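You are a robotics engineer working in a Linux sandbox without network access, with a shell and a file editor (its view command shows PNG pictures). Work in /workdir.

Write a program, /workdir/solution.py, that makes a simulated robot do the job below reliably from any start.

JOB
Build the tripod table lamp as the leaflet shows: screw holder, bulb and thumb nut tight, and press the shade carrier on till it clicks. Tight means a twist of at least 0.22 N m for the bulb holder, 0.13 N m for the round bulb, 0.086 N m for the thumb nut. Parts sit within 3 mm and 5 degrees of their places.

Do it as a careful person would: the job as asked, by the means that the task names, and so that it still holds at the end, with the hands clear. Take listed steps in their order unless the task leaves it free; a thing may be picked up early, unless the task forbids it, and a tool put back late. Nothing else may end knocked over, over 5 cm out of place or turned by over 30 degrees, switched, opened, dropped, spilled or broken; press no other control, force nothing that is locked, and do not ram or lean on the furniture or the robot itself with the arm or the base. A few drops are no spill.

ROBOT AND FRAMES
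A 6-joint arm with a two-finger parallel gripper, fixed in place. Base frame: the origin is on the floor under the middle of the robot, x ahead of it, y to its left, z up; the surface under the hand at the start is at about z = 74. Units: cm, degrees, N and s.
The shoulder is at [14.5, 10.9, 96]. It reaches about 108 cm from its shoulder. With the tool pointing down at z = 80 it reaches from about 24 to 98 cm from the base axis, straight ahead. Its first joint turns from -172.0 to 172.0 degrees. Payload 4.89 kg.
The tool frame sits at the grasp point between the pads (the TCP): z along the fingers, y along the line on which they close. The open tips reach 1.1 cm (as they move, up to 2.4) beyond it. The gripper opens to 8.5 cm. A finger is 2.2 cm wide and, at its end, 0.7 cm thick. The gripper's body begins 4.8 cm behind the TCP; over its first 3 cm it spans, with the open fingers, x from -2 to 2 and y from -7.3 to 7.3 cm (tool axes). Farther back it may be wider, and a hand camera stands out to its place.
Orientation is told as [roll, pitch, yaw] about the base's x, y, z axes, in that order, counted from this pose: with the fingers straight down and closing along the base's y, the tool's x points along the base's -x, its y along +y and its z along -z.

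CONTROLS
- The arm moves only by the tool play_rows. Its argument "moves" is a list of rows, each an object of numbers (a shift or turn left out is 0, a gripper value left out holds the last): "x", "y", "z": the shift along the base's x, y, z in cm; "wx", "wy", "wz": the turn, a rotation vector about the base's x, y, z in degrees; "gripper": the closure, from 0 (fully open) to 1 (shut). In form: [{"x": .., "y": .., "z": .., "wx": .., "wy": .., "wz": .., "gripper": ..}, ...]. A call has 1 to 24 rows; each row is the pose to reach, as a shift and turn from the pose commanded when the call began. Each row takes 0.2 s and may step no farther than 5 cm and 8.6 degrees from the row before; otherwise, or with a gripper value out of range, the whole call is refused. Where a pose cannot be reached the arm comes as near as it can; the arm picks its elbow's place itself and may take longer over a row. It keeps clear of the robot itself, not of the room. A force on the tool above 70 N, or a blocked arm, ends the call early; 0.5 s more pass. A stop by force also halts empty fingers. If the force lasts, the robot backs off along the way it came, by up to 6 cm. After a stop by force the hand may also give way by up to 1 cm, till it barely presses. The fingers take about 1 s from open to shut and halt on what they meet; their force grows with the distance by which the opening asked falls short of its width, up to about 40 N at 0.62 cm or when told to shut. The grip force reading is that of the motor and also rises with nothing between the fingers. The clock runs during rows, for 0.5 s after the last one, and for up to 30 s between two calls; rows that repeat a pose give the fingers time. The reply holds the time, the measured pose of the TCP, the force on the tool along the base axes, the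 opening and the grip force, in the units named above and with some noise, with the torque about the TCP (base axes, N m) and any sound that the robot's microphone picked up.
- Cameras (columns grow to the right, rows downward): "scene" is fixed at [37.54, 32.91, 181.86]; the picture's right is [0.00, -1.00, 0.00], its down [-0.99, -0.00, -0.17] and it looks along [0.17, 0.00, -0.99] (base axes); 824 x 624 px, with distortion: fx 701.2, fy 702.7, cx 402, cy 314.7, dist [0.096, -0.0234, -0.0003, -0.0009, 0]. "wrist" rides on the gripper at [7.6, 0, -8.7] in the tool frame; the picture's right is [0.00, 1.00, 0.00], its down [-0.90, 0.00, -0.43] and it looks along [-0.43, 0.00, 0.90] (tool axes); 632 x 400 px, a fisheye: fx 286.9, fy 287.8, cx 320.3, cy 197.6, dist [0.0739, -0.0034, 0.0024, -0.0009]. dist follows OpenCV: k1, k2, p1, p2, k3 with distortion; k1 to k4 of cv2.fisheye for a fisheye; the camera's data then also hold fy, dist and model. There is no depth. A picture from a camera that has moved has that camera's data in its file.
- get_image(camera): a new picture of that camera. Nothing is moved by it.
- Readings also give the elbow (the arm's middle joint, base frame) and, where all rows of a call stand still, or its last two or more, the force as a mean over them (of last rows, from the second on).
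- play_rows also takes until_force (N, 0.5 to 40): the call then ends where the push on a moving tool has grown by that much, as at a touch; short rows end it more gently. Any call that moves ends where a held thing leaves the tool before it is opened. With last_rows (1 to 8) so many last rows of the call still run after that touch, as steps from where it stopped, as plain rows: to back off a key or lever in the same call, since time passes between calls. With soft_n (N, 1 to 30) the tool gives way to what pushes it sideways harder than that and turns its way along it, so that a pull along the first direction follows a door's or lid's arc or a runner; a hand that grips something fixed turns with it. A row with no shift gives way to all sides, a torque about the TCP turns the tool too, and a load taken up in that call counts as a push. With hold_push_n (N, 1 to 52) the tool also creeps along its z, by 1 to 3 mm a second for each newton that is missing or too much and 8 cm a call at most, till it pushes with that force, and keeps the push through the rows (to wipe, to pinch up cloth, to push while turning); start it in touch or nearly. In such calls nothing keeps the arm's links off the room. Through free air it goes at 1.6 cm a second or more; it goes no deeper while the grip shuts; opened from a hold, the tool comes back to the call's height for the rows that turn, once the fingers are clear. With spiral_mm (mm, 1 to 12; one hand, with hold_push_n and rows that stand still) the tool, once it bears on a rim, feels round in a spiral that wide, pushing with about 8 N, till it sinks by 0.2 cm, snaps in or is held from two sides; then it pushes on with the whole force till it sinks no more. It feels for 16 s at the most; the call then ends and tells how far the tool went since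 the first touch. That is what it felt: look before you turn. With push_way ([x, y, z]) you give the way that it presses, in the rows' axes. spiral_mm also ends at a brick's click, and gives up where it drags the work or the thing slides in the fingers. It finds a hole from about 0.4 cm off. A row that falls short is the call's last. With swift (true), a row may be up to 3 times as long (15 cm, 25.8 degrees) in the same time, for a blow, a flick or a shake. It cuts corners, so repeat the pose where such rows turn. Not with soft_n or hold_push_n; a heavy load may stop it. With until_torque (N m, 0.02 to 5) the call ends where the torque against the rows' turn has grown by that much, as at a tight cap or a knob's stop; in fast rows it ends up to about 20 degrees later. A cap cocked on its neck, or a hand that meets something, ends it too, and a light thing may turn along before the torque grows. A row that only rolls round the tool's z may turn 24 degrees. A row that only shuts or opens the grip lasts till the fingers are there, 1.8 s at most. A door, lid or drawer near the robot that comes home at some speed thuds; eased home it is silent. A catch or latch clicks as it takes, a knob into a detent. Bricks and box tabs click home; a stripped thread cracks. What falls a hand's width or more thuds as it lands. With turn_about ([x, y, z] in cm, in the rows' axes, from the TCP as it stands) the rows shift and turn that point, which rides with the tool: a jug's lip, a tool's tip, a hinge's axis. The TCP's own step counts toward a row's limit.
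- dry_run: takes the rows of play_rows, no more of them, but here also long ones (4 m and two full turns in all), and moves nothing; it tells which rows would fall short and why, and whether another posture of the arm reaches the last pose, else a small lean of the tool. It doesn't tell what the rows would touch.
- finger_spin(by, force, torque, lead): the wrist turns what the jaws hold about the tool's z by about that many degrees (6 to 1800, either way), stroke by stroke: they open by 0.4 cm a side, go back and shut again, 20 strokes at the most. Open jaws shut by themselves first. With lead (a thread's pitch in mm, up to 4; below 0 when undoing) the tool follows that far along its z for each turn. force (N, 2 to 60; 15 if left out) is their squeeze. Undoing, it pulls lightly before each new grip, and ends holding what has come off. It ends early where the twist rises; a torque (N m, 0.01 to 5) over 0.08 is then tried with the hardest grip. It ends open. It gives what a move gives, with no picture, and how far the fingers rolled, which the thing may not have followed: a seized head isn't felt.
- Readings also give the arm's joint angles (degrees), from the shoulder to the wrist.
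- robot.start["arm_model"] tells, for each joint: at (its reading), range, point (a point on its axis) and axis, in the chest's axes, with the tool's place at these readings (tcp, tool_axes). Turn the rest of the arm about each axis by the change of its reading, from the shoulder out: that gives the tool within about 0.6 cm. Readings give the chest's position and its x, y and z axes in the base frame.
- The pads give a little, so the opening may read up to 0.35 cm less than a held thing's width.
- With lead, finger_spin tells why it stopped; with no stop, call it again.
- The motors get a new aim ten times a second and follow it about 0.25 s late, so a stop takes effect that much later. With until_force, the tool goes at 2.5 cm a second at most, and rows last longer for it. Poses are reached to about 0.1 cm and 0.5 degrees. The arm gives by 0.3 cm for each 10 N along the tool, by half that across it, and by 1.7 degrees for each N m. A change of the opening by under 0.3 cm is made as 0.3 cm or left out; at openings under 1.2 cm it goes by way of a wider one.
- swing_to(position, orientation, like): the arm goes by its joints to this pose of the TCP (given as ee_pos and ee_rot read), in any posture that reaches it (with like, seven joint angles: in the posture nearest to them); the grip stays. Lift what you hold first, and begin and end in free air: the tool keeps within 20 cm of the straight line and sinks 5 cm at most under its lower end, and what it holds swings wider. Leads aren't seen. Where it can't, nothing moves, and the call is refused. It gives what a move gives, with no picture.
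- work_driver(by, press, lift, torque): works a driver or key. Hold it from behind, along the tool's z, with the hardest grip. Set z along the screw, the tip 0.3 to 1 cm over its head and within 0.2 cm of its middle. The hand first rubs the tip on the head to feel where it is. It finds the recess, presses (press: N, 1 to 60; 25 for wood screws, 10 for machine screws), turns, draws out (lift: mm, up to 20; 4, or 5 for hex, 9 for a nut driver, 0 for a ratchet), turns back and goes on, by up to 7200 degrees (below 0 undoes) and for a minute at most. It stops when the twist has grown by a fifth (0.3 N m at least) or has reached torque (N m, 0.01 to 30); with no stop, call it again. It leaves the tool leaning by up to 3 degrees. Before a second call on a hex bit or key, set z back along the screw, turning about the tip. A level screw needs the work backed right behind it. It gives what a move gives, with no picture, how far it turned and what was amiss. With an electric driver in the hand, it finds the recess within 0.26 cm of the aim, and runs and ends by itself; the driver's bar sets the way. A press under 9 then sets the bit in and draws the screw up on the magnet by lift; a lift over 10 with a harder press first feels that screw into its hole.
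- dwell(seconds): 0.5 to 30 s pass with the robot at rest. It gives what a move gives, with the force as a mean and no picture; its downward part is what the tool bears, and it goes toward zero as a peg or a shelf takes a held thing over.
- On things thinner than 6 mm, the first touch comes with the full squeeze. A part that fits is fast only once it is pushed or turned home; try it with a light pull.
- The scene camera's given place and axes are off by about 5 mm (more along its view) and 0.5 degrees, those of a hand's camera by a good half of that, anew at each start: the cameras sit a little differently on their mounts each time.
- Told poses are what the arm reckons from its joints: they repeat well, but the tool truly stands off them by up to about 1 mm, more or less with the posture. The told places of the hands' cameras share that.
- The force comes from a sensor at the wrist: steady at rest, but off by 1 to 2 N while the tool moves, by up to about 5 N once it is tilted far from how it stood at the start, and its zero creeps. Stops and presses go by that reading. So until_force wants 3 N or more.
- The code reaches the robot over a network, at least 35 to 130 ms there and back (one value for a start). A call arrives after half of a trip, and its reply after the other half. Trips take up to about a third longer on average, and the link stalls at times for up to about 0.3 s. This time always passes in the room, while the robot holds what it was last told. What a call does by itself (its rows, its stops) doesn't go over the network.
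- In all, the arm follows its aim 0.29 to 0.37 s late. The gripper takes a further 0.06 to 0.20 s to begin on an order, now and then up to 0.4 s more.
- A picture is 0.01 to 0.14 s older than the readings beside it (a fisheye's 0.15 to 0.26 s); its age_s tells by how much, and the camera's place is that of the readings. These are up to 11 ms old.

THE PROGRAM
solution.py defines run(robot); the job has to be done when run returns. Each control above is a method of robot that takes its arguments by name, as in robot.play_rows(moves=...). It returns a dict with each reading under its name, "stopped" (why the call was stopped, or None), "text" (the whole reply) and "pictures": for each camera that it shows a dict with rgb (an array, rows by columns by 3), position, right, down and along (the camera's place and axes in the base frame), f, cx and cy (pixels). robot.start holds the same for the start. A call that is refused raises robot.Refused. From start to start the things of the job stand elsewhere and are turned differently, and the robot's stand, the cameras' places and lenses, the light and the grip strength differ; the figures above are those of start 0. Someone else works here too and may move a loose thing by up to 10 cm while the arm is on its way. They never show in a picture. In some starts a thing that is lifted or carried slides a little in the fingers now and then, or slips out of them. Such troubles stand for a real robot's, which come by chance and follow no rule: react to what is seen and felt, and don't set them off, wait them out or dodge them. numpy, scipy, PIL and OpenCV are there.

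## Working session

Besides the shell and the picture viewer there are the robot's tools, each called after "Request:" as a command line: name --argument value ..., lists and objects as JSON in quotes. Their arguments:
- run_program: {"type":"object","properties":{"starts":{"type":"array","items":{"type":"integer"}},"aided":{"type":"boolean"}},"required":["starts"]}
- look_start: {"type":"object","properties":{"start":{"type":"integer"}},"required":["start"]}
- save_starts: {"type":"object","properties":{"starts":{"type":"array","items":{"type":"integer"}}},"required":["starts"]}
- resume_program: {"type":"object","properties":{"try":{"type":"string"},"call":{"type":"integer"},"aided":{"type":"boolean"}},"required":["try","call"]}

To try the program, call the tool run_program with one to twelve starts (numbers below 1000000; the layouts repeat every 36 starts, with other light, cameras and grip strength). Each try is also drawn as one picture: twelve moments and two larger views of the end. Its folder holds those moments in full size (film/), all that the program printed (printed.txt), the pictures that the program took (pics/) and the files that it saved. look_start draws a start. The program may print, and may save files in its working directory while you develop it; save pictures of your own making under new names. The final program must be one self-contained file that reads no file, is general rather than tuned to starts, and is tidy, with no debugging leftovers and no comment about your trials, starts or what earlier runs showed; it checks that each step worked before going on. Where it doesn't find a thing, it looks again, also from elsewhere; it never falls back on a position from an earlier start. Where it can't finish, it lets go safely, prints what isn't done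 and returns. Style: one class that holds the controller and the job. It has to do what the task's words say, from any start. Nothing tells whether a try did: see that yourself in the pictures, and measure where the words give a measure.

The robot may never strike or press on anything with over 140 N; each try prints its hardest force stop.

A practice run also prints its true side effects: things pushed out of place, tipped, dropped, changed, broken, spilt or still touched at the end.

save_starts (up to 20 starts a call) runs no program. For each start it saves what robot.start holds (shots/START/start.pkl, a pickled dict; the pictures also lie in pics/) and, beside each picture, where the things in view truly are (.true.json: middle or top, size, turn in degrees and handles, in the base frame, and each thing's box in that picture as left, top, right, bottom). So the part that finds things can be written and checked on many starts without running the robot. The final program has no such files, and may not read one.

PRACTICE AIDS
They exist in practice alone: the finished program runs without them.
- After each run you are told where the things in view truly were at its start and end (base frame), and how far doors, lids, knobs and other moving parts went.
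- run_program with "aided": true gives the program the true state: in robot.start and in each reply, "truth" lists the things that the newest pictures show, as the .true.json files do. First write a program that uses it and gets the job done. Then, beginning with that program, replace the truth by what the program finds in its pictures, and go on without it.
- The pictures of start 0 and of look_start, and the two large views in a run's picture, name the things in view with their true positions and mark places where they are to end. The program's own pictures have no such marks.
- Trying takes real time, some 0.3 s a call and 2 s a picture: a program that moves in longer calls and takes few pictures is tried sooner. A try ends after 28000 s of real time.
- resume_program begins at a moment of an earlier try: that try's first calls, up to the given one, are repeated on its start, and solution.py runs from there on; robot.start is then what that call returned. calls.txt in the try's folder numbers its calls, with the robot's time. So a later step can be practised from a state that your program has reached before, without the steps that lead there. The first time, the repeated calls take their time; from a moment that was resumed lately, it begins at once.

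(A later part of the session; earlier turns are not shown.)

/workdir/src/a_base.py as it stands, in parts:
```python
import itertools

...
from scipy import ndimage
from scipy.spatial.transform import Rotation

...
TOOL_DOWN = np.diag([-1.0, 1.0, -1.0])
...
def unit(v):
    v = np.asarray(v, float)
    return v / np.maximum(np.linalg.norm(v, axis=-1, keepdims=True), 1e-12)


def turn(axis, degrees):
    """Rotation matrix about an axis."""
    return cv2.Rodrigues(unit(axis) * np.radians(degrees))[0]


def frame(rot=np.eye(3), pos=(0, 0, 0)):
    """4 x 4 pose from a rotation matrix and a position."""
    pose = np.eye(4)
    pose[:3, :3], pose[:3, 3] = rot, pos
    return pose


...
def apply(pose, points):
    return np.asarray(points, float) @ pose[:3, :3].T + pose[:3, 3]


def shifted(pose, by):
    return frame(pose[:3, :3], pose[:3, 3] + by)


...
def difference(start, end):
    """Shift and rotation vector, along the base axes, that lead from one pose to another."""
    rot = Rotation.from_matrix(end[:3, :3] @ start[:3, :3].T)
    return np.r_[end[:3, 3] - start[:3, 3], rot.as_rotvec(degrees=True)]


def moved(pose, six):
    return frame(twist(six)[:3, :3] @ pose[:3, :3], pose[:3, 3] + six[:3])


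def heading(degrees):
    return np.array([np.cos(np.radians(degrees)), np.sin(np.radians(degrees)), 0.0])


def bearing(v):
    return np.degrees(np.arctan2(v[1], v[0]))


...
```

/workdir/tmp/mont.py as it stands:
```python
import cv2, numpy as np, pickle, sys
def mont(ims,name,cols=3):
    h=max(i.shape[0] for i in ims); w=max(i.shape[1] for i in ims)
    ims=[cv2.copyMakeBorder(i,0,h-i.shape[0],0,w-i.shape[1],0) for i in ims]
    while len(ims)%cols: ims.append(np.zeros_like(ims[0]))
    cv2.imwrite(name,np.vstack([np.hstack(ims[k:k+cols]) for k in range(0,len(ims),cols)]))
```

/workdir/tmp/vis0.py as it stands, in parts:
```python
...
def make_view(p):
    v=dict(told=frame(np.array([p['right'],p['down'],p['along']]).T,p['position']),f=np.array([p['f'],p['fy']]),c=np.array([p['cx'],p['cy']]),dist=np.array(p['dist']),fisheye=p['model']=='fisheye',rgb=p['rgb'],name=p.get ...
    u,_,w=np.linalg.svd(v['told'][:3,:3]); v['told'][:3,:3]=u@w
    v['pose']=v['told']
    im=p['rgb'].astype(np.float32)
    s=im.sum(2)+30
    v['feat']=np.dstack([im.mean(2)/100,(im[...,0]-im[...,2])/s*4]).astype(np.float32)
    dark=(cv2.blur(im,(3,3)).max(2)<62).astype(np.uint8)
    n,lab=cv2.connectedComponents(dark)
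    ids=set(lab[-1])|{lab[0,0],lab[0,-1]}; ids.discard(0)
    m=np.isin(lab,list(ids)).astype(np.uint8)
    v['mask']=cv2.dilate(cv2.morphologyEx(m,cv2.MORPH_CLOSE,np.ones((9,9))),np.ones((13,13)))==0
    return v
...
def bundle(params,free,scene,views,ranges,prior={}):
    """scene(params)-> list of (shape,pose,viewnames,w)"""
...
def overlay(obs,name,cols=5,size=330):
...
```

View /workdir/tmp/m.png

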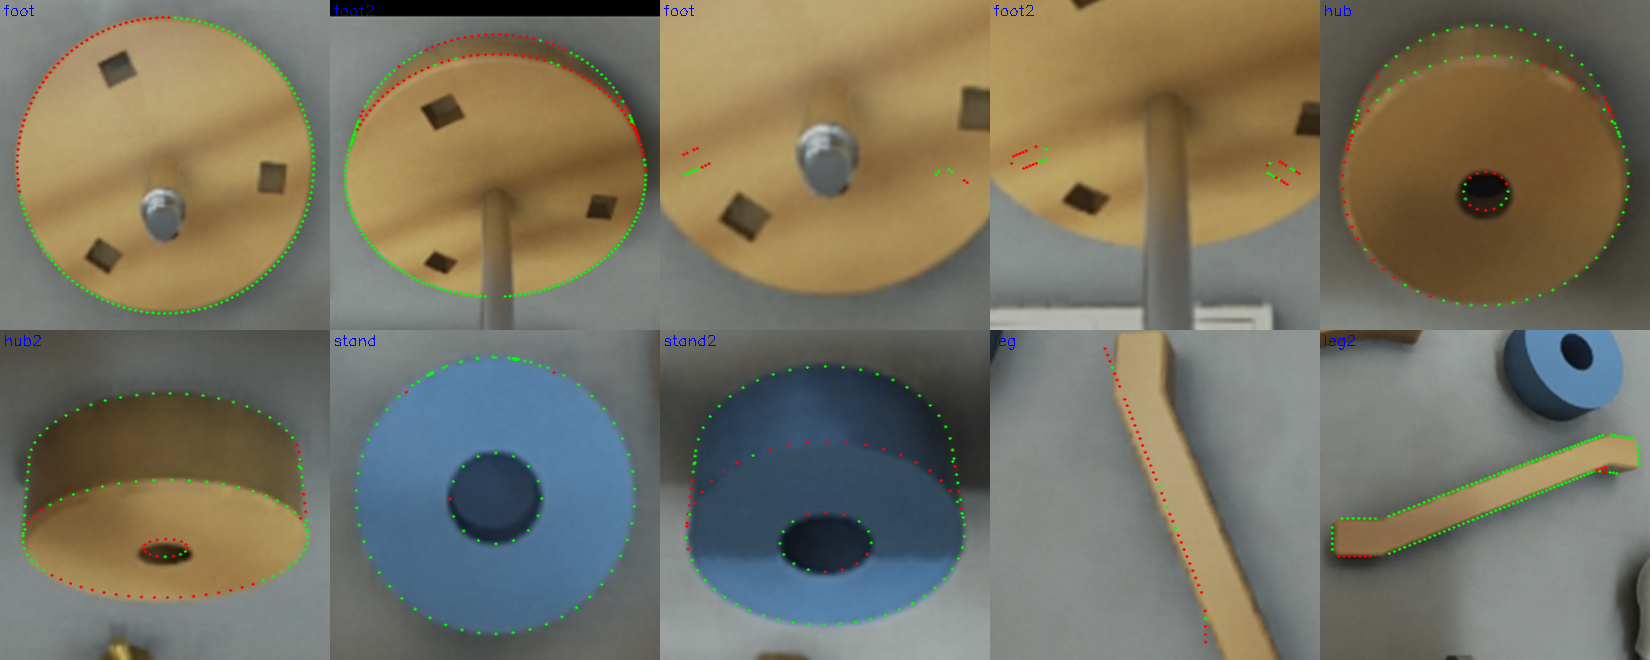

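```bash
cd /workdir; sed -i 's|(im\[...,0\]-im\[...,2\])/s\*4|(im[...,0]-im[...,2])/np.sqrt(s*350)*4|' tmp/vis0.py; cat > tmp/cal1.py <<'E'
from vis0 import *
V={p['name']:make_view(p) for p in pickle.load(open('runs/004_start0/shots.pkl','rb'))}
p={f'c{i}':0. for i in range(6)}; p.update(c0=-.25,c1=.15,c2=-.5)
p.update(fx=66.3,fy=32.4,fa=24.,fh=2.2,fr=7.5,sr=5.3,sw=.8,sv=.8,hx=48.6,hy=31.5,hr=2.85,hh=2.,hi=.55,sx=56.,sy=-4.4,str=2.4,sth=2.,sti=.8,tz=74.,
 l1x=68.3,l1y=17.4,l1a=-88.,l2x=59.2,l2y=1.4,l2a=-90.,l3x=69.1,l3y=-4.2,l3a=-98.,lh=6.6,lo=1.95,lw=.7,lt=.7,k1=4.9,k2=4.9,k3=4.9,k4=4.9,df=0.,dk=0.,dcx=0.,dcy=0.,
 rr=.65,rh=14.2,tr=.5,th=16.2,ox=41.1,oy=11.7,ofr=2.8,ofh=.35,obr=2.25,oh=3.6,oi=.8,nx=61.6,ny=61.5,nr=1.33,nh=1.6,nr2=.7,nh2=2.3,dx=77.4,dy=56.1,dr=8.85,dh=10.,br=1.2,bh=10.6,bi=.35,di=8.5)
def leg(p,s=1):
    h,o,w=p['lh'],p['lo'],p['lw']
    return [('prism',[(o-w,-h),(o+w,-h),(o+w,-p['k1']),(-o+w,p['k2']),(-o+w,h),(-o-w,h),(-o-w,p['k3']),(o-w,-p['k4'])],p['lt'])]
def legpose(p,n): return frame(turn(Z,p[n+'a'])@turn(X,-90),[p[n+'x'],p[n+'y'],p['tz']+.75])
def scene(p):
    h,r=p['fh'],p['fr']; at=lambda a,b:frame(pos=[p[a],p[b],p['tz']])
    foot=[('lathe',[(r,0.1),(r,h-.1)],[(r,0.1),(r-.03,h-.08)]),('lathe',[(p['rr'],h+3),(p['rr'],p['rh'])],[]),('lathe',[(p['tr'],p['rh']),(p['tr'],p['th'])],[(p['tr']-.1,p['th'])])]
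    sock=[('loop',[turn(Z,a)@np.array([p['sr']+i*p['sw'],j*p['sv'],h]) for i,j in((1,1),(-1,1),(-1,-1),(1,-1))]) for a in(0,120,240)]
    fp=frame(turn(Z,p['fa']),[p['fx'],p['fy'],p['tz']])
    ring=lambda r,h,i,e:[('lathe',[(r,e),(r,h-e)],[(r-e/3,e/2),(r-e/3,h-e/2),(i,h)])]
    holder=[('lathe',[(p['ofr'],0),(p['ofr'],p['ofh']),(p['obr'],p['ofh']+1e-3),(p['obr'],p['oh'])],[(p['ofr'],0),(p['ofr'],p['ofh']),(p['obr'],p['oh']),(p['oi'],p['oh'])])]
    nut=[('lathe',[(p['nr'],0),(p['nr'],p['nh']),(p['nr2'],p['nh2']),(0,2.4)],[(p['nr'],0)])]
    shade=[('lathe',[(p['dr'],0),(p['dr'],p['dh'])],[(p['dr'],0),(p['dr'],p['dh'])],p['di']),('lathe',[(p['br'],9.6),(p['br'],p['bh'])],[(p['br'],p['bh']),(p['bi'],p['bh'])])]
    return [(foot,fp,['over','foot','foot2','foot3'],[.4,1]),(sock,fp,['over','foot','foot2','foot3'],[1,0]),
     (ring(p['hr'],p['hh'],p['hi'],.15),at('hx','hy'),['over','hub','hub2','carr','carr3','foot'],[.5,1]),
     (ring(p['str'],p['sth'],p['sti'],0),at('sx','sy'),['over','leg','leg2','stand','stand2'],[.5,1]),
     (leg(p),legpose(p,'l1'),['over','leg','leg3','foot','foot2'],[.2,1]),(leg(p),legpose(p,'l2'),['leg','leg2','stand','foot'],[.2,1]),(leg(p),legpose(p,'l3'),['over','leg','leg2','foot'],[.2,1]),
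     (holder,at('ox','oy'),['holder','holder2','bulb','bulb2'],[1,.5]),(nut,at('nx','ny'),['nut','nut2','shade','foot'],[.2,1]),(shade,at('dx','dy'),['shade','foot2','foot'],[1,1])]
if __name__=='__main__':
    obs=bundle(p,[k for k in p if k not in('df','dk','dcx','dcy','tz')],scene,V,[6,5,4,3,3,2,2,2])
    pickle.dump(p,open('tmp/p1.pkl','wb'))
    overlay(obs[2:4]+obs[5:7]+obs[9:10]+obs[17:18]+obs[24:26]+obs[32:38]+obs[40:41],'tmp/m.png')
    bundle(p,list(p),scene,V,[2,2,2])
E
time python3 tmp/cal1.py
```

```text
n 6241 med 0.294
c0=-0.274(0.01) c1=0.164(0.01) c2=-0.784(0.01) c3=0.061(0.02) c4=0.259(0.01) c5=0.061(0.01) fx=66.255(0.01) fy=32.472(0.01) fa=23.298(0.21) fh=2.281(0.01) fr=7.486(0.01) sr=5.791(0.02) sw=1.573(0.02) sv=1.969(0.03) hx=48.612(0.01) hy=31.498(0.01) hr=2.866(0.01) hh=2.000(0.71) hi=0.506(0.01) sx=56.002(0.01) sy=-4.369(0.01) str=2.403(0.00) sth=1.938(0.01) sti=0.796(0.01) l1x=68.305(0.02) l1y=17.459(0.01) l1a=-88.251(0.38) l2x=59.206(0.02) l2y=1.404(0.01) l2a=-89.792(0.37) l3x=69.059(0.02) l3y=-4.169(0.01) l3a=-97.639(0.38) lh=6.594(0.02) lo=1.982(0.04) lw=0.659(0.01) lt=0.603(0.01) k1=4.843(0.04) k2=4.920(0.04) k3=4.909(0.05) k4=4.903(0.04) rr=0.678(0.01) rh=14.203(0.71) tr=0.488(0.01) th=16.168(0.02) ox=41.037(0.01) oy=11.651(0.01) ofr=2.796(0.01) ofh=0.381(0.01) obr=2.223(0.01) oh=3.514(0.01) oi=0.739(0.01) nx=61.498(0.02) ny=61.539(0.01) nr=1.318(0.01) nh=1.758(0.06) nr2=0.661(0.56) nh2=2.261(0.43) dx=77.340(0.01) dy=56.058(0.01) dr=8.785(0.01) dh=10.116(0.02) br=1.158(0.02) bh=10.597(0.03) bi=0.313(0.02) di=8.500(0.71)
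n 6224 med 0.276
c0=-0.292(0.01) c1=0.148(0.01) c2=-0.799(0.01) c3=0.050(0.06) c4=-0.088(0.07) c5=0.051(0.01) fx=66.253(0.01) fy=32.478(0.01) fa=23.466(0.22) fh=2.313(0.01) fr=7.480(0.01) sr=5.801(0.02) sw=1.551(0.02) sv=1.982(0.03) hx=48.625(0.01) hy=31.514(0.01) hr=2.866(0.01) hh=2.000(0.71) hi=0.512(0.01) sx=55.994(0.01) sy=-4.367(0.01) str=2.399(0.00) sth=1.962(0.01) sti=0.796(0.01) tz=73.969(0.01) l1x=68.318(0.02) l1y=17.476(0.01) l1a=-88.318(0.34) l2x=59.206(0.02) l2y=1.403(0.01) l2a=-89.914(0.34) l3x=69.057(0.02) l3y=-4.186(0.01) l3a=-97.803(0.34) lh=6.601(0.02) lo=1.995(0.03) lw=0.661(0.01) lt=0.603(0.01) k1=4.855(0.04) k2=4.937(0.04) k3=4.925(0.04) k4=4.905(0.04) df=0.194(0.07) dk=-0.187(0.07) dcx=-2.049(0.42) dcy=-0.056(0.32) rr=0.679(0.01) rh=14.204(0.71) tr=0.492(0.01) th=16.188(0.02) ox=41.040(0.01) oy=11.655(0.01) ofr=2.798(0.01) ofh=0.404(0.01) obr=2.229(0.01) oh=3.524(0.01) oi=0.734(0.01) nx=61.517(0.02) ny=61.538(0.01) nr=1.318(0.01) nh=1.772(0.06) nr2=0.669(0.56) nh2=2.272(0.43) dx=77.333(0.01) dy=56.052(0.01) dr=8.779(0.01) dh=10.143(0.02) br=1.163(0.02) bh=10.619(0.03) bi=0.310(0.02) di=8.500(0.71)
real	0m14.376s
user	0m15.676s
sys	0m0.147s
```

View /workdir/tmp/m.png

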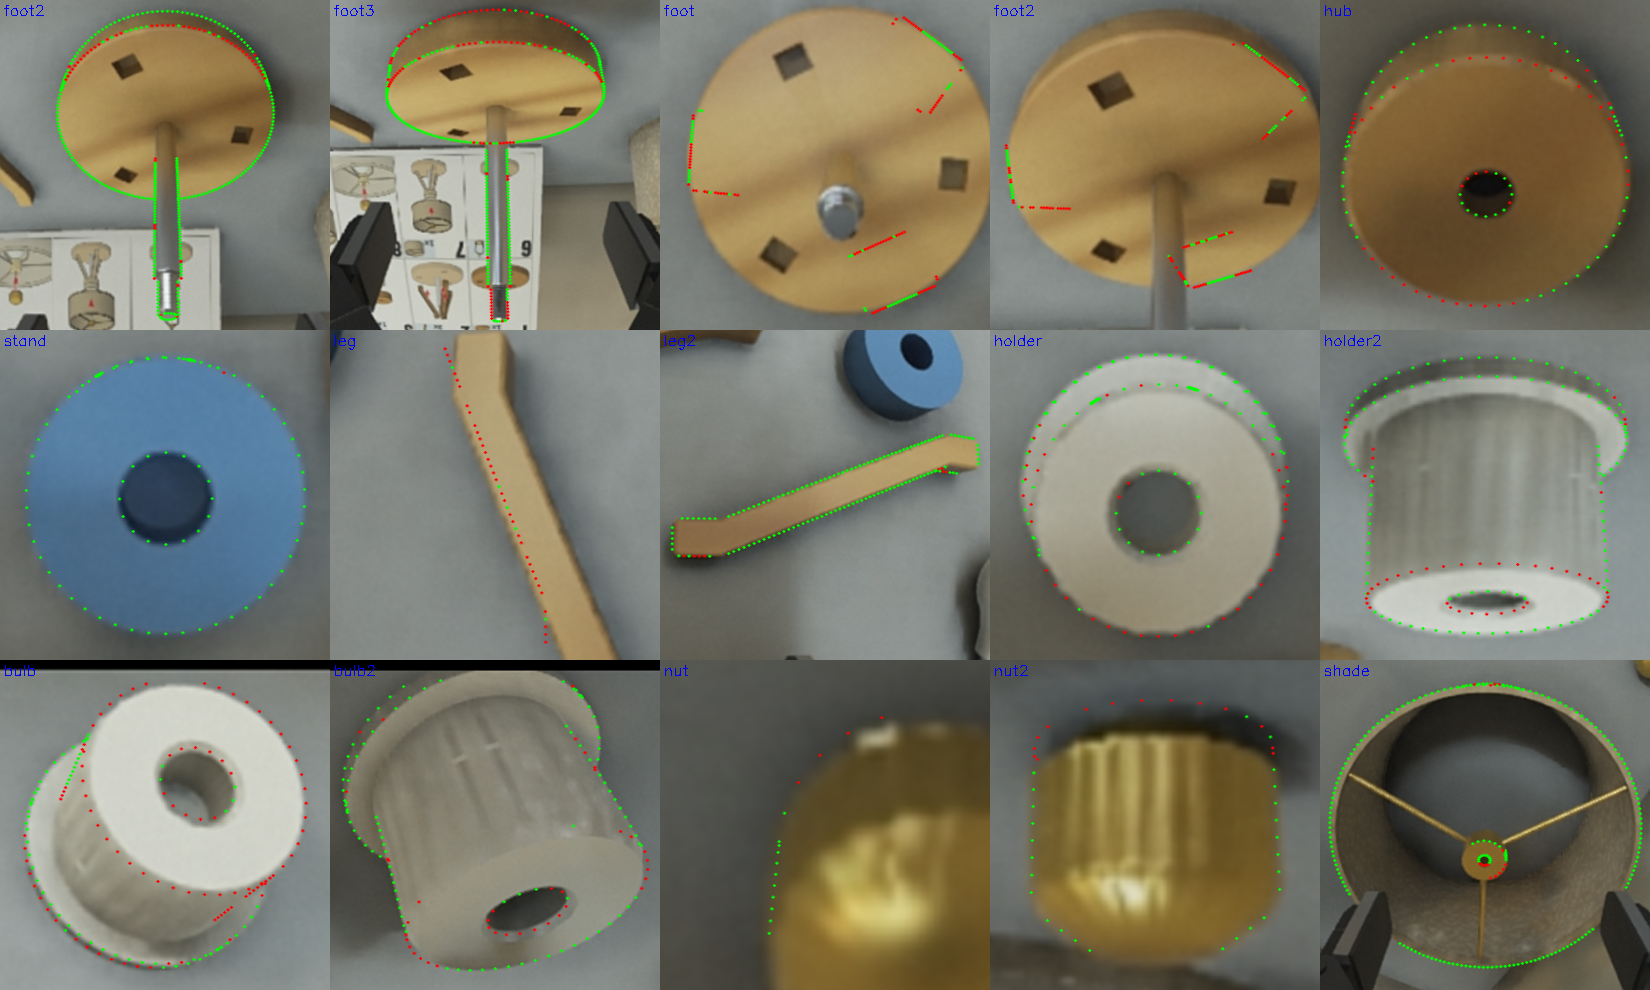

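```bash
cd /workdir; cat > tmp/a.py <<'E'
from mont import *
from vis0 import *
def sc(i):
    s=pickle.load(open(f'shots/{i}/start.pkl','rb')); return s,s['pictures']['scene']
def proj(p,P):
    R=np.array([p['right'],p['down'],p['along']]); K=np.array([[p['f'],0,p['cx']],[0,p['fy'],p['cy']],[0,0,1]])
    return cv2.projectPoints((np.array(P,float)-p['position'])@R.T,np.zeros(3),np.zeros(3),K,p['dist'])[0][:,0]
def back(p,uv,z):
    R=np.array([p['right'],p['down'],p['along']]); K=np.array([[p['f'],0,p['cx']],[0,p['fy'],p['cy']],[0,0,1]])
    n=cv2.undistortPoints(np.array(uv,float).reshape(-1,1,2),K,p['dist'])[:,0]; d=np.c_[n,np.ones(len(n))]@R
    return p['position']+d*((z-p['position'][2])/d[:,2:])
ims=[]
for i in (24,23,15,3):
    s,p=sc(i); T=frame(TOOL_DOWN,s['ee_pos']); c=proj(p,apply(T,[[0,0,-9]]))[0]; r=130;k=220/r
    im=cv2.warpAffine(p['rgb'][:,:,::-1],np.array([[k,0,220-k*c[0]],[0,k,220-k*c[1]]]),(440,440),flags=cv2.INTER_CUBIC)
    im=(255*(im/255.)**.6).astype(np.uint8)
    for P,col in(([0,0,0],(0,255,0)),([7.6,0,-8.7],(0,0,255)),([0,0,-14.2],(255,0,0)),([0,0,-4.8],(255,0,0)),([-7.6,0,-8.7],(255,0,255)),([0,7.3,-4.8],(0,255,255))):
        q=(proj(p,apply(T,[P]))[0]-c)*k+220; cv2.circle(im,tuple(map(int,q)),3,col,-1)
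    ims.append(im)
mont(ims,'tmp/m.png',4)
s,p=sc(0); print(back(p,[(191,30),(162,553),(823,563),(800,27),(376,161),(641,164)],74).round(1), back(p,[(255,600)],0))
s,p=sc(6); print(back(p,[(1237-824,1420-1248),(1467-824,1456-1248)],74).round(1),back(p,[(1259-824,1251-1248),(1550-824,1292-1248)],100.6).round(1))
E
python3 tmp/a.py; python3 - <<'E'
import re
t=open('/workdir/runs/004_start0/printed.txt').read()
print(set(re.findall(r"\{'name': 'lamp leaflet'[^}]*\}",t)))
E
```

```text
[[102.7  67.4  74. ]
 [ 20.7  67.6  74. ]
 [ 20.  -27.   74. ]
 [102.5 -31.1  74. ]
 [ 80.7  37.1  74. ]
 [ 80.   -5.2  74. ]] [[-1.83388799 68.41973477  0.        ]]
[[33.2 86.6 74. ]
 [63.5 57.2 74. ]] [[ 43.4  96.8 100.6]
 [ 73.1  68.  100.6]]
{"{'name': 'lamp leaflet', 'centre': [89.6, 16.3, 87.3], 'size': [42.0, 19.3, 26.5], 'yaw': -91.0, 'tilt': 0, 'foot_top_z': [74.0, 100.5]}"}
```

View /workdir/tmp/m.png

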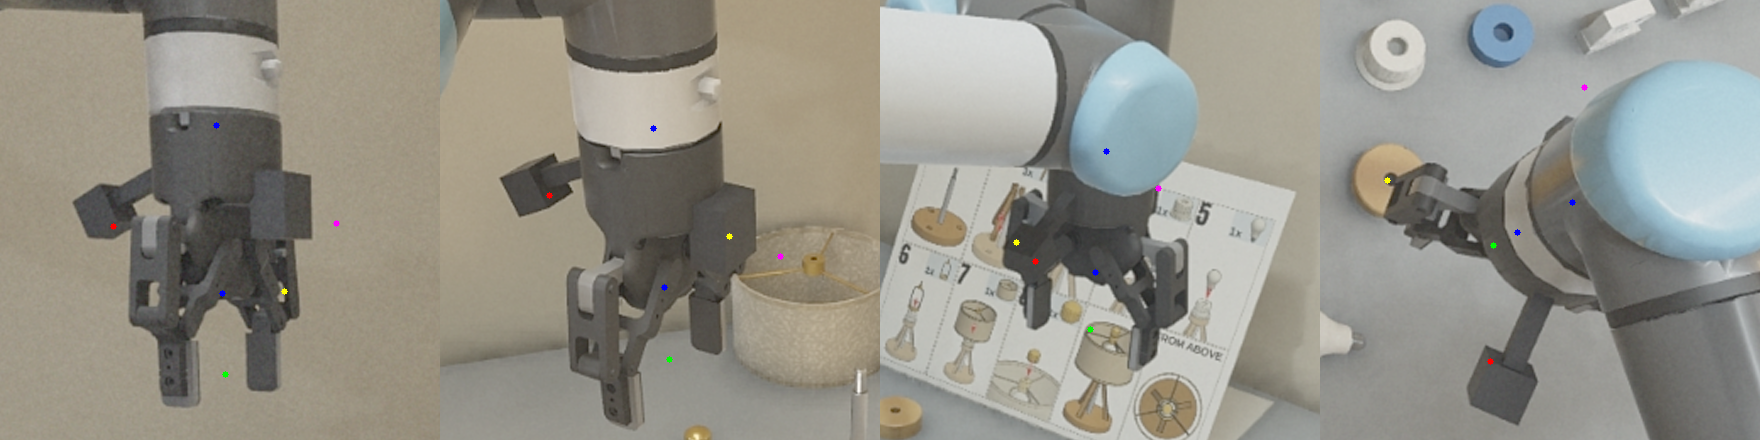

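```bash
cd /workdir
cat > src/d_arm.py <<'E'
# ---------------------------------------------------------------- arm and clearance

def arm_layout(start):
    """Link lengths and joint ranges, read from the arm's own description."""
    model = start["arm_model"]
    point = np.array(model["point"]) + start["chest position"]
    tcp = np.array(model["tcp"]) + start["chest position"]
    side = heading(model["at"][0] + 90)
    flat = point - np.outer((point - point[0]) @ side, side)
    return dict(
        base=point[0],
        upper=np.linalg.norm(flat[3] - flat[1]),
        fore=np.linalg.norm(flat[4] - flat[3]),
        link=np.linalg.norm(flat[6] - flat[5] + np.array(model["axis"][6]) * ((flat[5] - flat[6]) @ model["axis"][6])),
        hand=(tcp - point[5]) @ model["axis"][6],
        offset=(point[5] - point[0]) @ side,
        limits=np.delete(np.array(model["range"]), 2, axis=0))


def arm_chain(arm, q):
    """Tool pose at these joint angles, and the corner points of the arm."""
    out, side = heading(q[0]), heading(q[0] + 90)
    a, b, c, d = np.radians([q[1], q[1] + q[2], q[1] + q[2] - q[3], q[4]])
    elbow = arm["base"] + arm["upper"] * (np.sin(a) * out + np.cos(a) * Z)
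    first = elbow + arm["fore"] * (np.sin(b) * out + np.cos(b) * Z)
    link = np.cos(c) * out - np.sin(c) * Z
    second = first + arm["offset"] * side
    third = second + arm["link"] * link
    z = np.cos(d) * side - np.sin(d) * (np.sin(c) * out + np.cos(c) * Z)
    x = turn(z, q[5]) @ -link
    tool = frame(np.column_stack([x, np.cross(z, x), z]), third + arm["hand"] * z)
    return tool, (elbow, first, second, third)


def arm_joints(arm, tool):
    """Joint angles for a tool pose, elbow up and well within all limits, or None."""
    z = tool[:3, 2]
    third = tool[:3, 3] - arm["hand"] * z - arm["base"]
    radius = np.hypot(*third[:2])
    if radius < 2 * arm["offset"]:
        return None
    q1 = bearing(third) - np.degrees(np.arcsin(arm["offset"] / radius))
    out, side = heading(q1), heading(q1 + 90)
    pitch = np.arctan2(-z @ out, -z[2])
    link = np.cos(pitch) * out - np.sin(pitch) * Z
    first = third - arm["link"] * link
    reach, rise, a, b = first @ out, first[2], arm["upper"], arm["fore"]
    bend = (reach ** 2 + rise ** 2 - a * a - b * b) / (2 * a * b)
    if not np.cos(np.radians(150)) < bend < np.cos(np.radians(14)):
        return None
    q3 = np.arccos(bend)
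    q2 = np.arctan2(reach, rise) - np.arctan2(b * np.sin(q3), a + b * bend)
    q6 = np.arctan2(np.cross(-link, tool[:3, 0]) @ z, -link @ tool[:3, 0])
    q = np.r_[q1, np.degrees([q2, q3, q2 + q3 - pitch, np.arccos(np.clip(z @ side, -1, 1)), q6])]
    inside = np.all(q > arm["limits"][:, 0] + 4) and np.all(q < arm["limits"][:, 1] - 4)
    return q if inside and 15 < q[4] < 165 else None


def finger_reach(gap):
    """How far the finger tips stand beyond the TCP at this opening."""
    return 1.1 + 5.75 * (np.sqrt(1 - ((gap / 2 - 0.57) / 5.75) ** 2) - 0.765)


def beads(a, b, radius, step=None):
    """A row of spheres (x, y, z, radius) that covers a capsule."""
    n = int(np.ceil(np.linalg.norm(np.subtract(b, a)) / (step or radius))) + 1
    return np.c_[np.linspace(a, b, n), np.full(n, radius)]


@functools.lru_cache(maxsize=None)
def hand_spheres(gap):
    """Spheres that fill the hand, in the tool frame."""
    tip, half = finger_reach(gap), gap / 2
    swing = np.radians(40) - np.arcsin((half - 0.57) / 5.75)
    crank = (3.06 + 3.15 * np.cos(swing) + 0.38 * np.sin(swing), -8.35 + 3.15 * np.sin(swing) - 0.38 * np.cos(swing))
    knuckle, hinge = (half + 2.55, tip - 5.1), (half + 0.75, tip - 4.45)
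    links = [((half + 0.38, tip - 0.33), (half + 0.38, tip - 3.75), 0.38, (-0.77, 0, 0.77)),
             ((half + 0.75, tip - 3.5), knuckle, 0.55, (-0.55, 0.55)),
             (knuckle, crank, 0.6, (-0.8, 0.8)),
             (crank, (3.06, -8.35), 0.7, (0,)),
             (hinge, (1.32, -7.75), 0.6, (-1.35, 0, 1.35))]
    rows = [beads((x, s * a[0], a[1]), (x, s * b[0], b[1]), radius, 0.7)
            for a, b, radius, offsets in links for x in offsets for s in (-1, 1)]
    rows += [beads((0, -1.8, -7.0), (0, 1.8, -7.0), 2.1), beads((0, 0, -10.5), (0, 0, -20), 4.1, 2),
             beads((3, 0, -12), (6.5, 0, -10.7), 1.0), beads((8.2, 0, -10), (8.2, 0, -10), 2.3)]
    rows += [beads((x, y, -8.6), (x, y, -11.2), 1.2) for x in (-4.2, -5.5) for y in (-0.7, 0.7)]
    return np.vstack(rows)


def robot_spheres(arm, q, gap, load=None):
    """Spheres that fill the forearm, the wrist, the hand and its load, in the base frame."""
    tool, (elbow, first, second, third) = arm_chain(arm, q)
    hand = hand_spheres(round(gap, 1))
    hand = hand if load is None else np.vstack([hand, load])
    return np.vstack([np.c_[apply(tool, hand[:, :3]), hand[:, 3]],
                      beads(elbow, first, 5.0), beads(first - 0.15 * (second - first), second, 5.0, 3),
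                      beads(second - 0.2 * (third - second), third, 4.7, 3),
                      beads(third - 2 * tool[:3, 2], third + 4 * tool[:3, 2], 4.7, 3)])


def distance(solid, points):
    """Signed distance of points from a solid: upright drums, a set of spheres or a convex block."""
    kind, data = solid
    if kind == "block":
        return (points @ data[:, :3].T - data[:, 3]).max(1)
    if kind == "spheres":
        return (cdist(points, data[:, :3]) - data[:, 3]).min(1)
    out = cdist(points[:, :2], data[:, :2]) - data[:, 2]
    up = np.maximum(points[:, 2:] - data[:, 4], data[:, 3] - points[:, 2:])
    return (np.hypot(np.maximum(out, 0), np.maximum(up, 0)) + np.minimum(np.maximum(out, up), 0)).min(1)


def clearance(spheres, solids):
    return min([(distance(solid, spheres[:, :3]) - spheres[:, 3]).min() for solid in solids], default=np.inf)


E
sed -i 's/^import itertools/import functools\nimport itertools/; s/^from scipy.spatial.transform import Rotation/from scipy.spatial.distance import cdist\nfrom scipy.spatial.transform import Rotation/' src/a_base.py
cat > tmp/t_arm.py <<'E'
import pickle,time
exec(open('src/a_base.py').read()+open('src/d_arm.py').read())
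for i in (0,5,15):
    s=pickle.load(open(f'shots/{i}/start.pkl','rb')); arm=arm_layout(s); print({k:np.round(v,2).tolist() for k,v in arm.items() if k!='limits'})
for p in pickle.load(open('runs/004_start0/shots.pkl','rb'))[::3]:
    T=frame(Rotation.from_euler('xyz',p['ee'][1],degrees=True).as_matrix()@TOOL_DOWN,p['ee'][0]); q=np.delete(p['q'],2)
    print(difference(arm_chain(arm,q)[0],T).round(2), (arm_joints(arm,T)-q).round(1))
print(len(hand_spheres(2.)))
# third leg study: lamp frame, socket on +x, gripper on +y or -y side
LH,LO,K=6.6,1.97,4.9
def legs(pose):
    rows=[]
    path=[(LO,-LH+.4),(LO,-K),(-LO,K),(-LO,LH-.4)]
    for a,b in zip(path,path[1:]):
        for dx in(-.32,.32):
            for y in(-.35,.35): rows.append(beads((a[0]+dx,y,a[1]),(b[0]+dx,y,b[1]),.42,.5))
    r=np.vstack(rows); return np.c_[apply(pose,r[:,:3]),r[:,3]]
L=frame(pos=(5.4-LO,0,.7+LH))
oth=[('spheres',legs(frame(turn(Z,a))@L)) for a in(120,240)]
fix=[('drums',np.array([[0,0,7.5,0,2.3],[0,0,.68,0,14.2],[0,0,.5,0,16.2]]))]
d=unit([2*LO,0,-2*K])
for e in (35,40,45,50,55,60,70,90):
    row=[]
    for s in(-4,-3,-2,-1,0,1,2,3,4):
        z=np.cos(np.radians(e))*d-np.sin(np.radians(e))*Y; x=np.sin(np.radians(e))*d+np.cos(np.radians(e))*Y
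        corner=d*(s)-Y*.55
        T=L@frame(np.column_stack([x,np.cross(z,x),z]),corner+1.1*x-2.45*z)
        c=[]
        for g in(1.3,2.2):
            h=hand_spheres(g); sp=np.c_[apply(T,h[:,:3]),h[:,3]]; sp=np.vstack([sp,sp+[0,0,1.7,0]]) if g<2 else sp
            c+=[clearance(sp,fix),clearance(sp,oth)]
        row.append('%4.1f/%4.1f'%(min(c[0],c[2]),min(c[1],c[3])))
    print(e,' '.join(row))
E
python3 tmp/t_arm.py
```

```text
{'base': [6.0, 0.0, 96.0], 'upper': 42.5, 'fore': 39.2, 'link': 10.0, 'hand': 24.2, 'offset': 13.4}
{'base': [5.99, 0.0, 95.99], 'upper': 42.5, 'fore': 39.2, 'link': 10.0, 'hand': 24.21, 'offset': 13.4}
{'base': [6.01, 0.02, 96.0], 'upper': 42.5, 'fore': 39.2, 'link': 10.0, 'hand': 24.2, 'offset': 13.4}
[-0.   -0.04 -0.04 -0.    0.   -0.  ] [-0.   0.   0.1  0.1  0.  -0. ]
[-0.03 -0.03  0.01 -0.03 -0.02 -0.03] [-0.  -0.   0.1  0.1  0.  -0. ]
[ 0.03 -0.06  0.04 -0.06 -0.12 -0.01] [-0.  -0.1  0.   0.1  0.1 -0. ]Traceback (most recent call last):
  File "/workdir/tmp/t_arm.py", line 7, in <module>
    print(difference(arm_chain(arm,q)[0],T).round(2), (arm_joints(arm,T)-q).round(1))
                                                       ~~~~~~~~~~~~~~~~~^~
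TypeError: unsupported operand type(s) for -: 'NoneType' and 'float'
```

```bash
cd /workdir; sed -i 's/np.cos(np.radians(150)) < bend/np.cos(np.radians(160)) < bend/' src/d_arm.py; python3 tmp/t_arm.py
```

```text
{'base': [6.0, 0.0, 96.0], 'upper': 42.5, 'fore': 39.2, 'link': 10.0, 'hand': 24.2, 'offset': 13.4}
{'base': [5.99, 0.0, 95.99], 'upper': 42.5, 'fore': 39.2, 'link': 10.0, 'hand': 24.21, 'offset': 13.4}
{'base': [6.01, 0.02, 96.0], 'upper': 42.5, 'fore': 39.2, 'link': 10.0, 'hand': 24.2, 'offset': 13.4}
[-0.   -0.04 -0.04 -0.    0.   -0.  ] [-0.   0.   0.1  0.1  0.  -0. ]
[-0.03 -0.03  0.01 -0.03 -0.02 -0.03] [-0.  -0.   0.1  0.1  0.  -0. ]
[ 0.03 -0.06  0.04 -0.06 -0.12 -0.01] [-0.  -0.1  0.   0.1  0.1 -0. ]Traceback (most recent call last):
  File "/workdir/tmp/t_arm.py", line 7, in <module>
    print(difference(arm_chain(arm,q)[0],T).round(2), (arm_joints(arm,T)-q).round(1))
                                                       ~~~~~~~~~~~~~~~~~^~
TypeError: unsupported operand type(s) for -: 'NoneType' and 'float'
```

```bash
cd /workdir; sed -i 's/radius < 2 \* arm/radius < 1.7 * arm/' src/d_arm.py; python3 tmp/t_arm.py | tail -14
```

```text
[-0.   -0.03  0.01 -0.03 -0.02  0.02] [-0.1  0.   0.   0.1 -0.  -0.1]
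[ 0.03 -0.05  0.03  0.03 -0.05  0.02] [-0.  -0.1  0.1  0.1  0.  -0.1]
[-0.02 -0.05 -0.03 -0.01  0.   -0.  ] [-0.  -0.   0.1  0.1  0.  -0. ]
[ 0.   -0.06  0.03 -0.05 -0.06 -0.09] [-0.  -0.1  0.1  0.1  0.   0.1]
[-0.03 -0.07 -0.04 -0.02  0.03 -0.05] [-0.  -0.   0.1  0.   0.  -0. ]
191
35 -0.6/-0.7 -0.3/-0.8  0.1/-0.8  0.4/-0.7  0.6/-0.8  0.6/-0.8  0.6/-0.8  0.5/-0.8 -0.4/-0.7
40 -0.6/-0.5 -0.3/-0.6  0.1/-0.6  0.4/-0.5  0.8/-0.6  1.0/-0.7  1.1/-0.6  0.4/-0.5 -0.5/-0.4
45 -0.5/-0.4 -0.2/-0.4  0.1/-0.4  0.5/-0.4  0.9/-0.5  1.2/-0.5  1.2/-0.3  0.3/-0.2 -0.6/ 0.0
50 -0.5/-0.3 -0.2/-0.2  0.2/-0.2  0.5/-0.2  0.9/-0.4  1.3/-0.2  1.1/-0.0  0.2/ 0.2 -0.8/ 0.4
55 -0.5/-0.2 -0.1/-0.1  0.2/-0.1  0.6/-0.0  0.9/-0.2  1.3/ 0.1  1.0/ 0.2  0.1/ 0.5 -0.9/ 0.7
60 -0.4/-0.1 -0.1/ 0.0  0.3/ 0.1  0.6/ 0.1  1.0/ 0.1  1.3/ 0.3  0.9/ 0.5 -0.1/ 0.7 -1.0/ 1.0
70 -0.4/ 0.1 -0.0/ 0.3  0.3/ 0.3  0.7/ 0.3  1.0/ 0.4  1.4/ 0.7  0.7/ 1.0 -0.2/ 1.3 -1.2/ 1.6
90 -0.3/ 0.4  0.0/ 0.5  0.4/ 0.5  0.8/ 0.7  0.7/ 1.1 -0.2/ 1.4 -1.1/ 1.8 -1.7/ 2.1 -1.7/ 2.5
```

```bash
cd /workdir; cat > tmp/x_ctl.py <<'E'
import pickle
class Ctl:
    def __init__(s,robot):
        s.robot=robot; s.arm=pickle.load(open('/workdir/tmp/arm.pkl','rb')) if 'arm_model' not in robot.start else arm_layout(robot.start); s.note(robot.start); s.shots=[]
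    def note(s,r):
        s.last=r
        if 'ee_pos' in r:
            s.tool=frame(Rotation.from_euler('xyz',r['ee_rot'],degrees=True).as_matrix()@TOOL_DOWN,r['ee_pos']); s.q=np.delete(r['joint angles'],2); s.gap=r['finger_gap']; s.force=np.array(r['wrist_force'])
        return r
    def say(s,tag):
        r=s.last; extra={k:v for k,v in r.items() if k not in('stopped','text','t','ee_pos','ee_rot','wrist_force','ft_torque','finger_gap','grip_force','joint angles','elbow',"joints allow a turn about the tool's z of",'chest position','chest axes','pictures','truth')}
        print(tag,r['t'],r['ee_pos'],r['ee_rot'],'F',r['wrist_force'],'M',r['ft_torque'],'g',r['finger_gap'],r['grip_force'],r['stopped'] or '',extra or '')
    def follow(s,poses,g=None,**kw):
        for i in range(0,len(poses),23):
            rows=[dict(zip(('x','y','z','wx','wy','wz'),map(float,difference(s.tool,p)))) for p in poses[i:i+23]]
            if g is not None:
                for r in rows: r['gripper']=g
            s.note(s.robot.play_rows(moves=rows+([] if kw else rows[-1:]),**kw))
            if s.last['stopped']: s.say('  stop'); return False
        return True
    def line(s,T,step=3.5,**kw):
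        d=difference(s.tool,T); n=max(1,int(np.ceil(max(np.linalg.norm(d[:3])/step,np.linalg.norm(d[3:])/7))))
        return s.follow([moved(s.tool,d*(i+1)/n) for i in range(n)],**kw)
    def joint(s,T):
        q=arm_joints(s.arm,T); assert q is not None,T
        qs=np.linspace(s.q,q,400); P=[arm_chain(s.arm,a)[0] for a in qs]; out=[];last=s.tool
        for p in P:
            d=difference(last,p)
            if np.linalg.norm(d[:3])>3.5 or np.linalg.norm(d[3:])>6: out.append(p); last=p
        return s.follow(out+[T])
    def over(s,T,z=100):
        a=s.tool.copy(); a[2,3]=max(a[2,3],z); b=T.copy(); b[2,3]=max(b[2,3],z)
        s.line(a); s.joint(b); s.line(T)
    def fine(s,T,v=False):
        for i in range(3):
            d=difference(s.tool,T)
            if v: print('   err',d.round(2))
            if np.linalg.norm(d[:3])<.03 and np.linalg.norm(d[3:])<.2: break
            s.line(T)
    def grip(s,gap):
        s.note(s.robot.play_rows(moves=[dict(gripper=float(np.clip(1-gap/8.5,0,1)))]*2))
    def dwell(s,t=.5): s.note(s.robot.dwell(seconds=t))
    def shot(s,name,cam='wrist'):
        s.dwell()
        r=s.robot.get_image(camera=cam); p=dict(r['pictures'][cam]); p.update(name=name,tool=s.tool,gap=s.gap,truth=r.get('truth')); s.truth=r.get('truth')
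        s.shots.append(p); pickle.dump(s.shots,open('shots.pkl','wb'))
    def tell(s,name):
        print('   ',[(t['centre'],t['yaw'],t['tilt'],t['foot_top_z']) for t in s.truth if name in t['name']])
def down(p,yaw=0): return frame(turn(Z,yaw)@TOOL_DOWN,p)
def looking(target,dist,yaw,tilt):
    R=turn(Z,yaw)@turn(Y,-tilt)@TOOL_DOWN; return frame(R,np.array(target)-R[:,2]*dist)
LH,LO,K=6.6,1.97,4.9
def leg_grasp(e,s):
    d=unit([2*LO,0,-2*K]); n=-Y
    z=np.cos(np.radians(e))*d-np.sin(np.radians(e))*n; x=np.sin(np.radians(e))*d+np.cos(np.radians(e))*n
    return frame(np.column_stack([x,np.cross(z,x),z]),d*s-n*.5+1.1*x-2.45*z)
def lying_leg(x,y,yaw): return frame(turn(Z,yaw)@turn(X,-90)@turn(Y,180),[x,y,74.73])
E
cat > tmp/x1.py <<'E'
def run(robot):
    c=Ctl(robot); F=np.array([66.27,32.45,74])
    for yaw,tilt in((0,-20),(90,-20),(-90,-20),(0,15),(60,25),(-60,25)):
        T=looking(F+[0,0,4],16,yaw,tilt); c.over(T,97); c.fine(T,yaw==0); c.shot('foot')
    c.over(looking([68.3,17.3,75],7,170,-20),96); c.shot('leg'); c.tell('leg')
    t=min([t for t in c.truth if t['name']=='lamp leg'],key=lambda t:np.hypot(*(np.array(t['centre'])-F)[:2]))
    L=lying_leg(*t['centre'][:2],t['yaw']); G=leg_grasp(50,1); P=L@G; print(arm_joints(c.arm,P))
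    c.grip(3.2); c.say('open'); c.over(P@frame(pos=[0,0,-5]),85); c.shot('pre'); c.line(P,1.5); c.fine(P); c.say('at'); c.grip(0); c.say('shut'); c.shot('held'); c.tell('leg')
    c.line(shifted(c.tool,[0,0,6]),2); c.dwell(); c.say('up'); c.shot('up'); c.tell('leg')
    S=frame(turn(Z,-36.5),F)@frame(pos=[5.4-LO,0,2.3+LH]); T=S@G; print(arm_joints(c.arm,T))
    c.over(shifted(T,heading(-36.5)*1+[0,0,2]),100); c.line(shifted(T,[0,0,.5])); c.fine(shifted(T,[0,0,.5]),True); c.shot('above'); c.shot('above','scene'); c.tell('leg'); c.say('above')
E
cat > build.py <<'E'
import sys,glob
parts=sys.argv[1:]
src=''.join(open(p).read() for p in parts)
open('/workdir/solution.py','w').write(src)
compile(src,'solution.py','exec')
E
python3 - <<'E'
import pickle
exec(open('src/a_base.py').read()+open('src/d_arm.py').read())
pickle.dump(arm_layout(pickle.load(open('shots/0/start.pkl','rb'))),open('tmp/arm.pkl','wb'))
E
python3 build.py src/a_base.py src/d_arm.py tmp/x_ctl.py tmp/x1.py
```

```text
(no output)
```

Request:
run_program --starts '[0]' --aided true

```text
start 0: the program ran to its end; ended at 139 s after 86 calls; force stops 0; side effects: tl leg0 is still touched; picture: runs/005_start0/film.png
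truly, at the start (base frame, cm): lamp foot middle [66.3, 32.4, 82.1], turned -66.0 degrees; lamp leg middle [68.3, 17.3, 74.7], turned -88.0 degrees; lamp leg middle [66.9, 6.8, 74.7], turned -90.0 degrees; lamp leg middle [69.1, -4.3, 74.7], turned -98.0 degrees; lamp hub middle [48.6, 31.4, 75.0], turned -42.0 degrees; drum shade middle [77.4, 56.0, 79.3], turned 176.0 degrees; bulb holder middle [41.1, 11.6, 75.8], turned 0.0 degrees; round bulb middle [50.6, 6.4, 75.5], turned 42.0 degrees; shade carrier middle [49.5, 47.7, 75.8], turned 8.0 degrees; thumb nut middle [61.6, 61.4, 75.2], turned 57.0 degrees; block letter middle [53.0, -12.5, 77.4], turned -90.0 degrees; block letter middle [53.0, -20.5, 77.4], turned -90.0 degrees; bulb stand middle [56.0, -4.5, 75.0], turned -90.0 degrees; block letter middle [62.0, -12.5, 77.4], turned -90.0 degrees; block letter middle [53.0, -28.5, 77.4], turned -90.0 degrees; block letter middle [62.0, -20.5, 77.4], turned -90.0 degrees
truly, at the end (base frame, cm): lamp foot middle [66.3, 32.4, 82.1], turned -66.0 degrees; lamp leg middle [69.0, 30.3, 83.4], turned 143.0 degrees; lamp leg middle [66.9, 6.8, 74.7], turned -90.0 degrees; lamp leg middle [69.1, -4.3, 74.7], turned -98.0 degrees; lamp hub middle [48.6, 31.4, 75.0], turned -42.0 degrees; drum shade middle [77.4, 56.0, 79.3], turned 176.0 degrees; bulb holder middle [41.1, 11.6, 75.8], turned 0.0 degrees; round bulb middle [50.6, 6.4, 75.5], turned 42.0 degrees; shade carrier middle [49.5, 47.7, 75.8], turned 8.0 degrees; thumb nut middle [61.6, 61.4, 75.2], turned 57.0 degrees; lamp leaflet middle [89.6, 16.3, 87.3], turned -91.0 degrees; bulb stand middle [56.0, -4.5, 75.0], turned -90.0 degrees; block letter middle [62.0, -12.5, 77.4], turned -90.0 degrees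; block letter middle [53.0, -12.5, 77.4], turned -90.0 degrees
   err [ 0.03  0.01 -0.06  0.09  0.3  -0.33]
   err [-0.01  0.02  0.07  0.09 -0.2   0.17]
   err [ 0.01  0.01 -0.05  0.09 -0.2   0.17]
   err [-0.    0.01  0.02 -0.29  0.4  -0.08]
   err [-0.01  0.    0.02  0.19 -0.2  -0.05]
   err [-0.01  0.    0.02  0.19 -0.1  -0.05]
    [([68.3, 17.3, 74.7], -88.0, 90, [74.0, 75.5]), ([66.9, 6.8, 74.7], -90.0, 90, [74.0, 75.5]), ([69.1, -4.3, 74.7], -98.0, 90, [74.0, 75.5])]
[ -2.73671969  43.05160098 121.06826241 200.99084257  73.24955266
 158.9804015 ]
open 89.8 [65.92, 17.67, 81.58] [0.1, 20.0, 170.0] F [1.1, 0.1, -0.1] M [0.0, 0.13, -0.01] g 3.24 0.0  {'mean force': [0.73, -0.06, -0.21]}
at 111.8 [68.59, 17.41, 76.79] [-0.4, 40.1, -156.8] F [0.7, -1.0, 0.5] M [0.04, 0.07, 0.13] g 3.24 0.1  
shut 113.6 [68.51, 17.4, 76.76] [-0.4, 40.1, -156.8] F [0.5, -1.1, 0.2] M [0.09, 0.04, 0.14] g 1.2 40.1  {'mean force': [0.7, -1.02, 0.02]}
    [([68.3, 17.3, 74.8], -89.0, 90, [74.0, 75.5]), ([66.9, 6.8, 74.7], -90.0, 90, [74.0, 75.5]), ([69.1, -4.3, 74.7], -98.0, 90, [74.0, 75.5])]
up 117.4 [68.53, 17.4, 82.77] [-0.4, 40.1, -156.8] F [0.0, -0.9, -0.4] M [0.08, -0.07, 0.08] g 1.2 40.0  {'mean force': [0.26, -0.99, -0.67]}
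    [([68.4, 17.3, 80.7], -89.0, 90, [80.0, 81.5]), ([66.9, 6.8, 74.7], -90.0, 90, [74.0, 75.5]), ([69.1, -4.3, 74.7], -98.0, 90, [74.0, 75.5])]
[  4.67858907  43.26804477 119.3187577  211.5357805   65.24730418
 -47.72495448]
   err [-0.   -0.02 -0.08  0.14  0.17  0.36]
   err [-0.01 -0.    0.04  0.13 -0.33 -0.13]
   err [-0.01 -0.    0.05 -0.38  0.14 -0.18]
    [([69.0, 30.3, 83.4], 143.0, 180, [76.8, 90.0]), ([66.9, 6.8, 74.7], -90.0, 90, [74.0, 75.5]), ([69.1, -4.3, 74.7], -98.0, 90, [74.0, 75.5])]
above 138.5 [67.85, 28.68, 83.21] [-32.3, -45.2, 77.3] F [0.1, -0.8, 0.3] M [0.01, 0.03, 0.1] g 1.2 39.8  {'mean force': [0.1, -1.14, 0.04]}
```

```bash
cd /workdir; cat > tmp/show.py <<'E'
from mont import *
import glob
d=sorted(glob.glob('runs/*/shots.pkl'))[-1] if sys.argv[1]=='-' else glob.glob(f'runs/{sys.argv[1]}*/shots.pkl')[0]
S=pickle.load(open(d,'rb')); print(d,[p['name'] for p in S])
ims=[]
for i in (eval(sys.argv[2]) if len(sys.argv)>2 else range(len(S))):
    p=S[i]; im=p['rgb'][:,:,::-1].copy()
    if im.shape[0]>400: im=cv2.resize(im,(528,400),interpolation=cv2.INTER_AREA)
    cv2.putText(im,p['name'],(5,25),0,0.8,(0,0,255),2); ims.append(im)
mont(ims,'tmp/m.png',min(3,len(ims)))
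E
python3 tmp/show.py - "range(6,12)"; tail -32 runs/005_start0/calls.txt | tr '\n' ';'
```

```text
runs/005_start0/shots.pkl ['foot', 'foot', 'foot', 'foot', 'foot', 'foot', 'leg', 'pre', 'held', 'up', 'above', 'above']
55 87.8 s get_image;56 89.8 s play_rows;57 90.9 s play_rows;58 96.5 s play_rows;59 102.1 s play_rows;60 103.9 s play_rows;61 105.3 s play_rows;62 106.4 s dwell;63 106.5 s get_image;64 108.3 s play_rows;65 109.4 s play_rows;66 110.6 s play_rows;67 111.8 s play_rows;68 113.6 s play_rows;69 114.7 s dwell;70 114.8 s get_image;71 116.3 s play_rows;72 117.4 s dwell;73 118.5 s dwell;74 118.6 s get_image;75 120.6 s play_rows;76 126.3 s play_rows;77 129.5 s play_rows;78 131.5 s play_rows;79 132.7 s play_rows;80 133.8 s play_rows;81 135.0 s play_rows;82 136.2 s play_rows;83 137.3 s dwell;84 137.4 s get_image;85 138.5 s dwell;86 138.6 s get_image;
```

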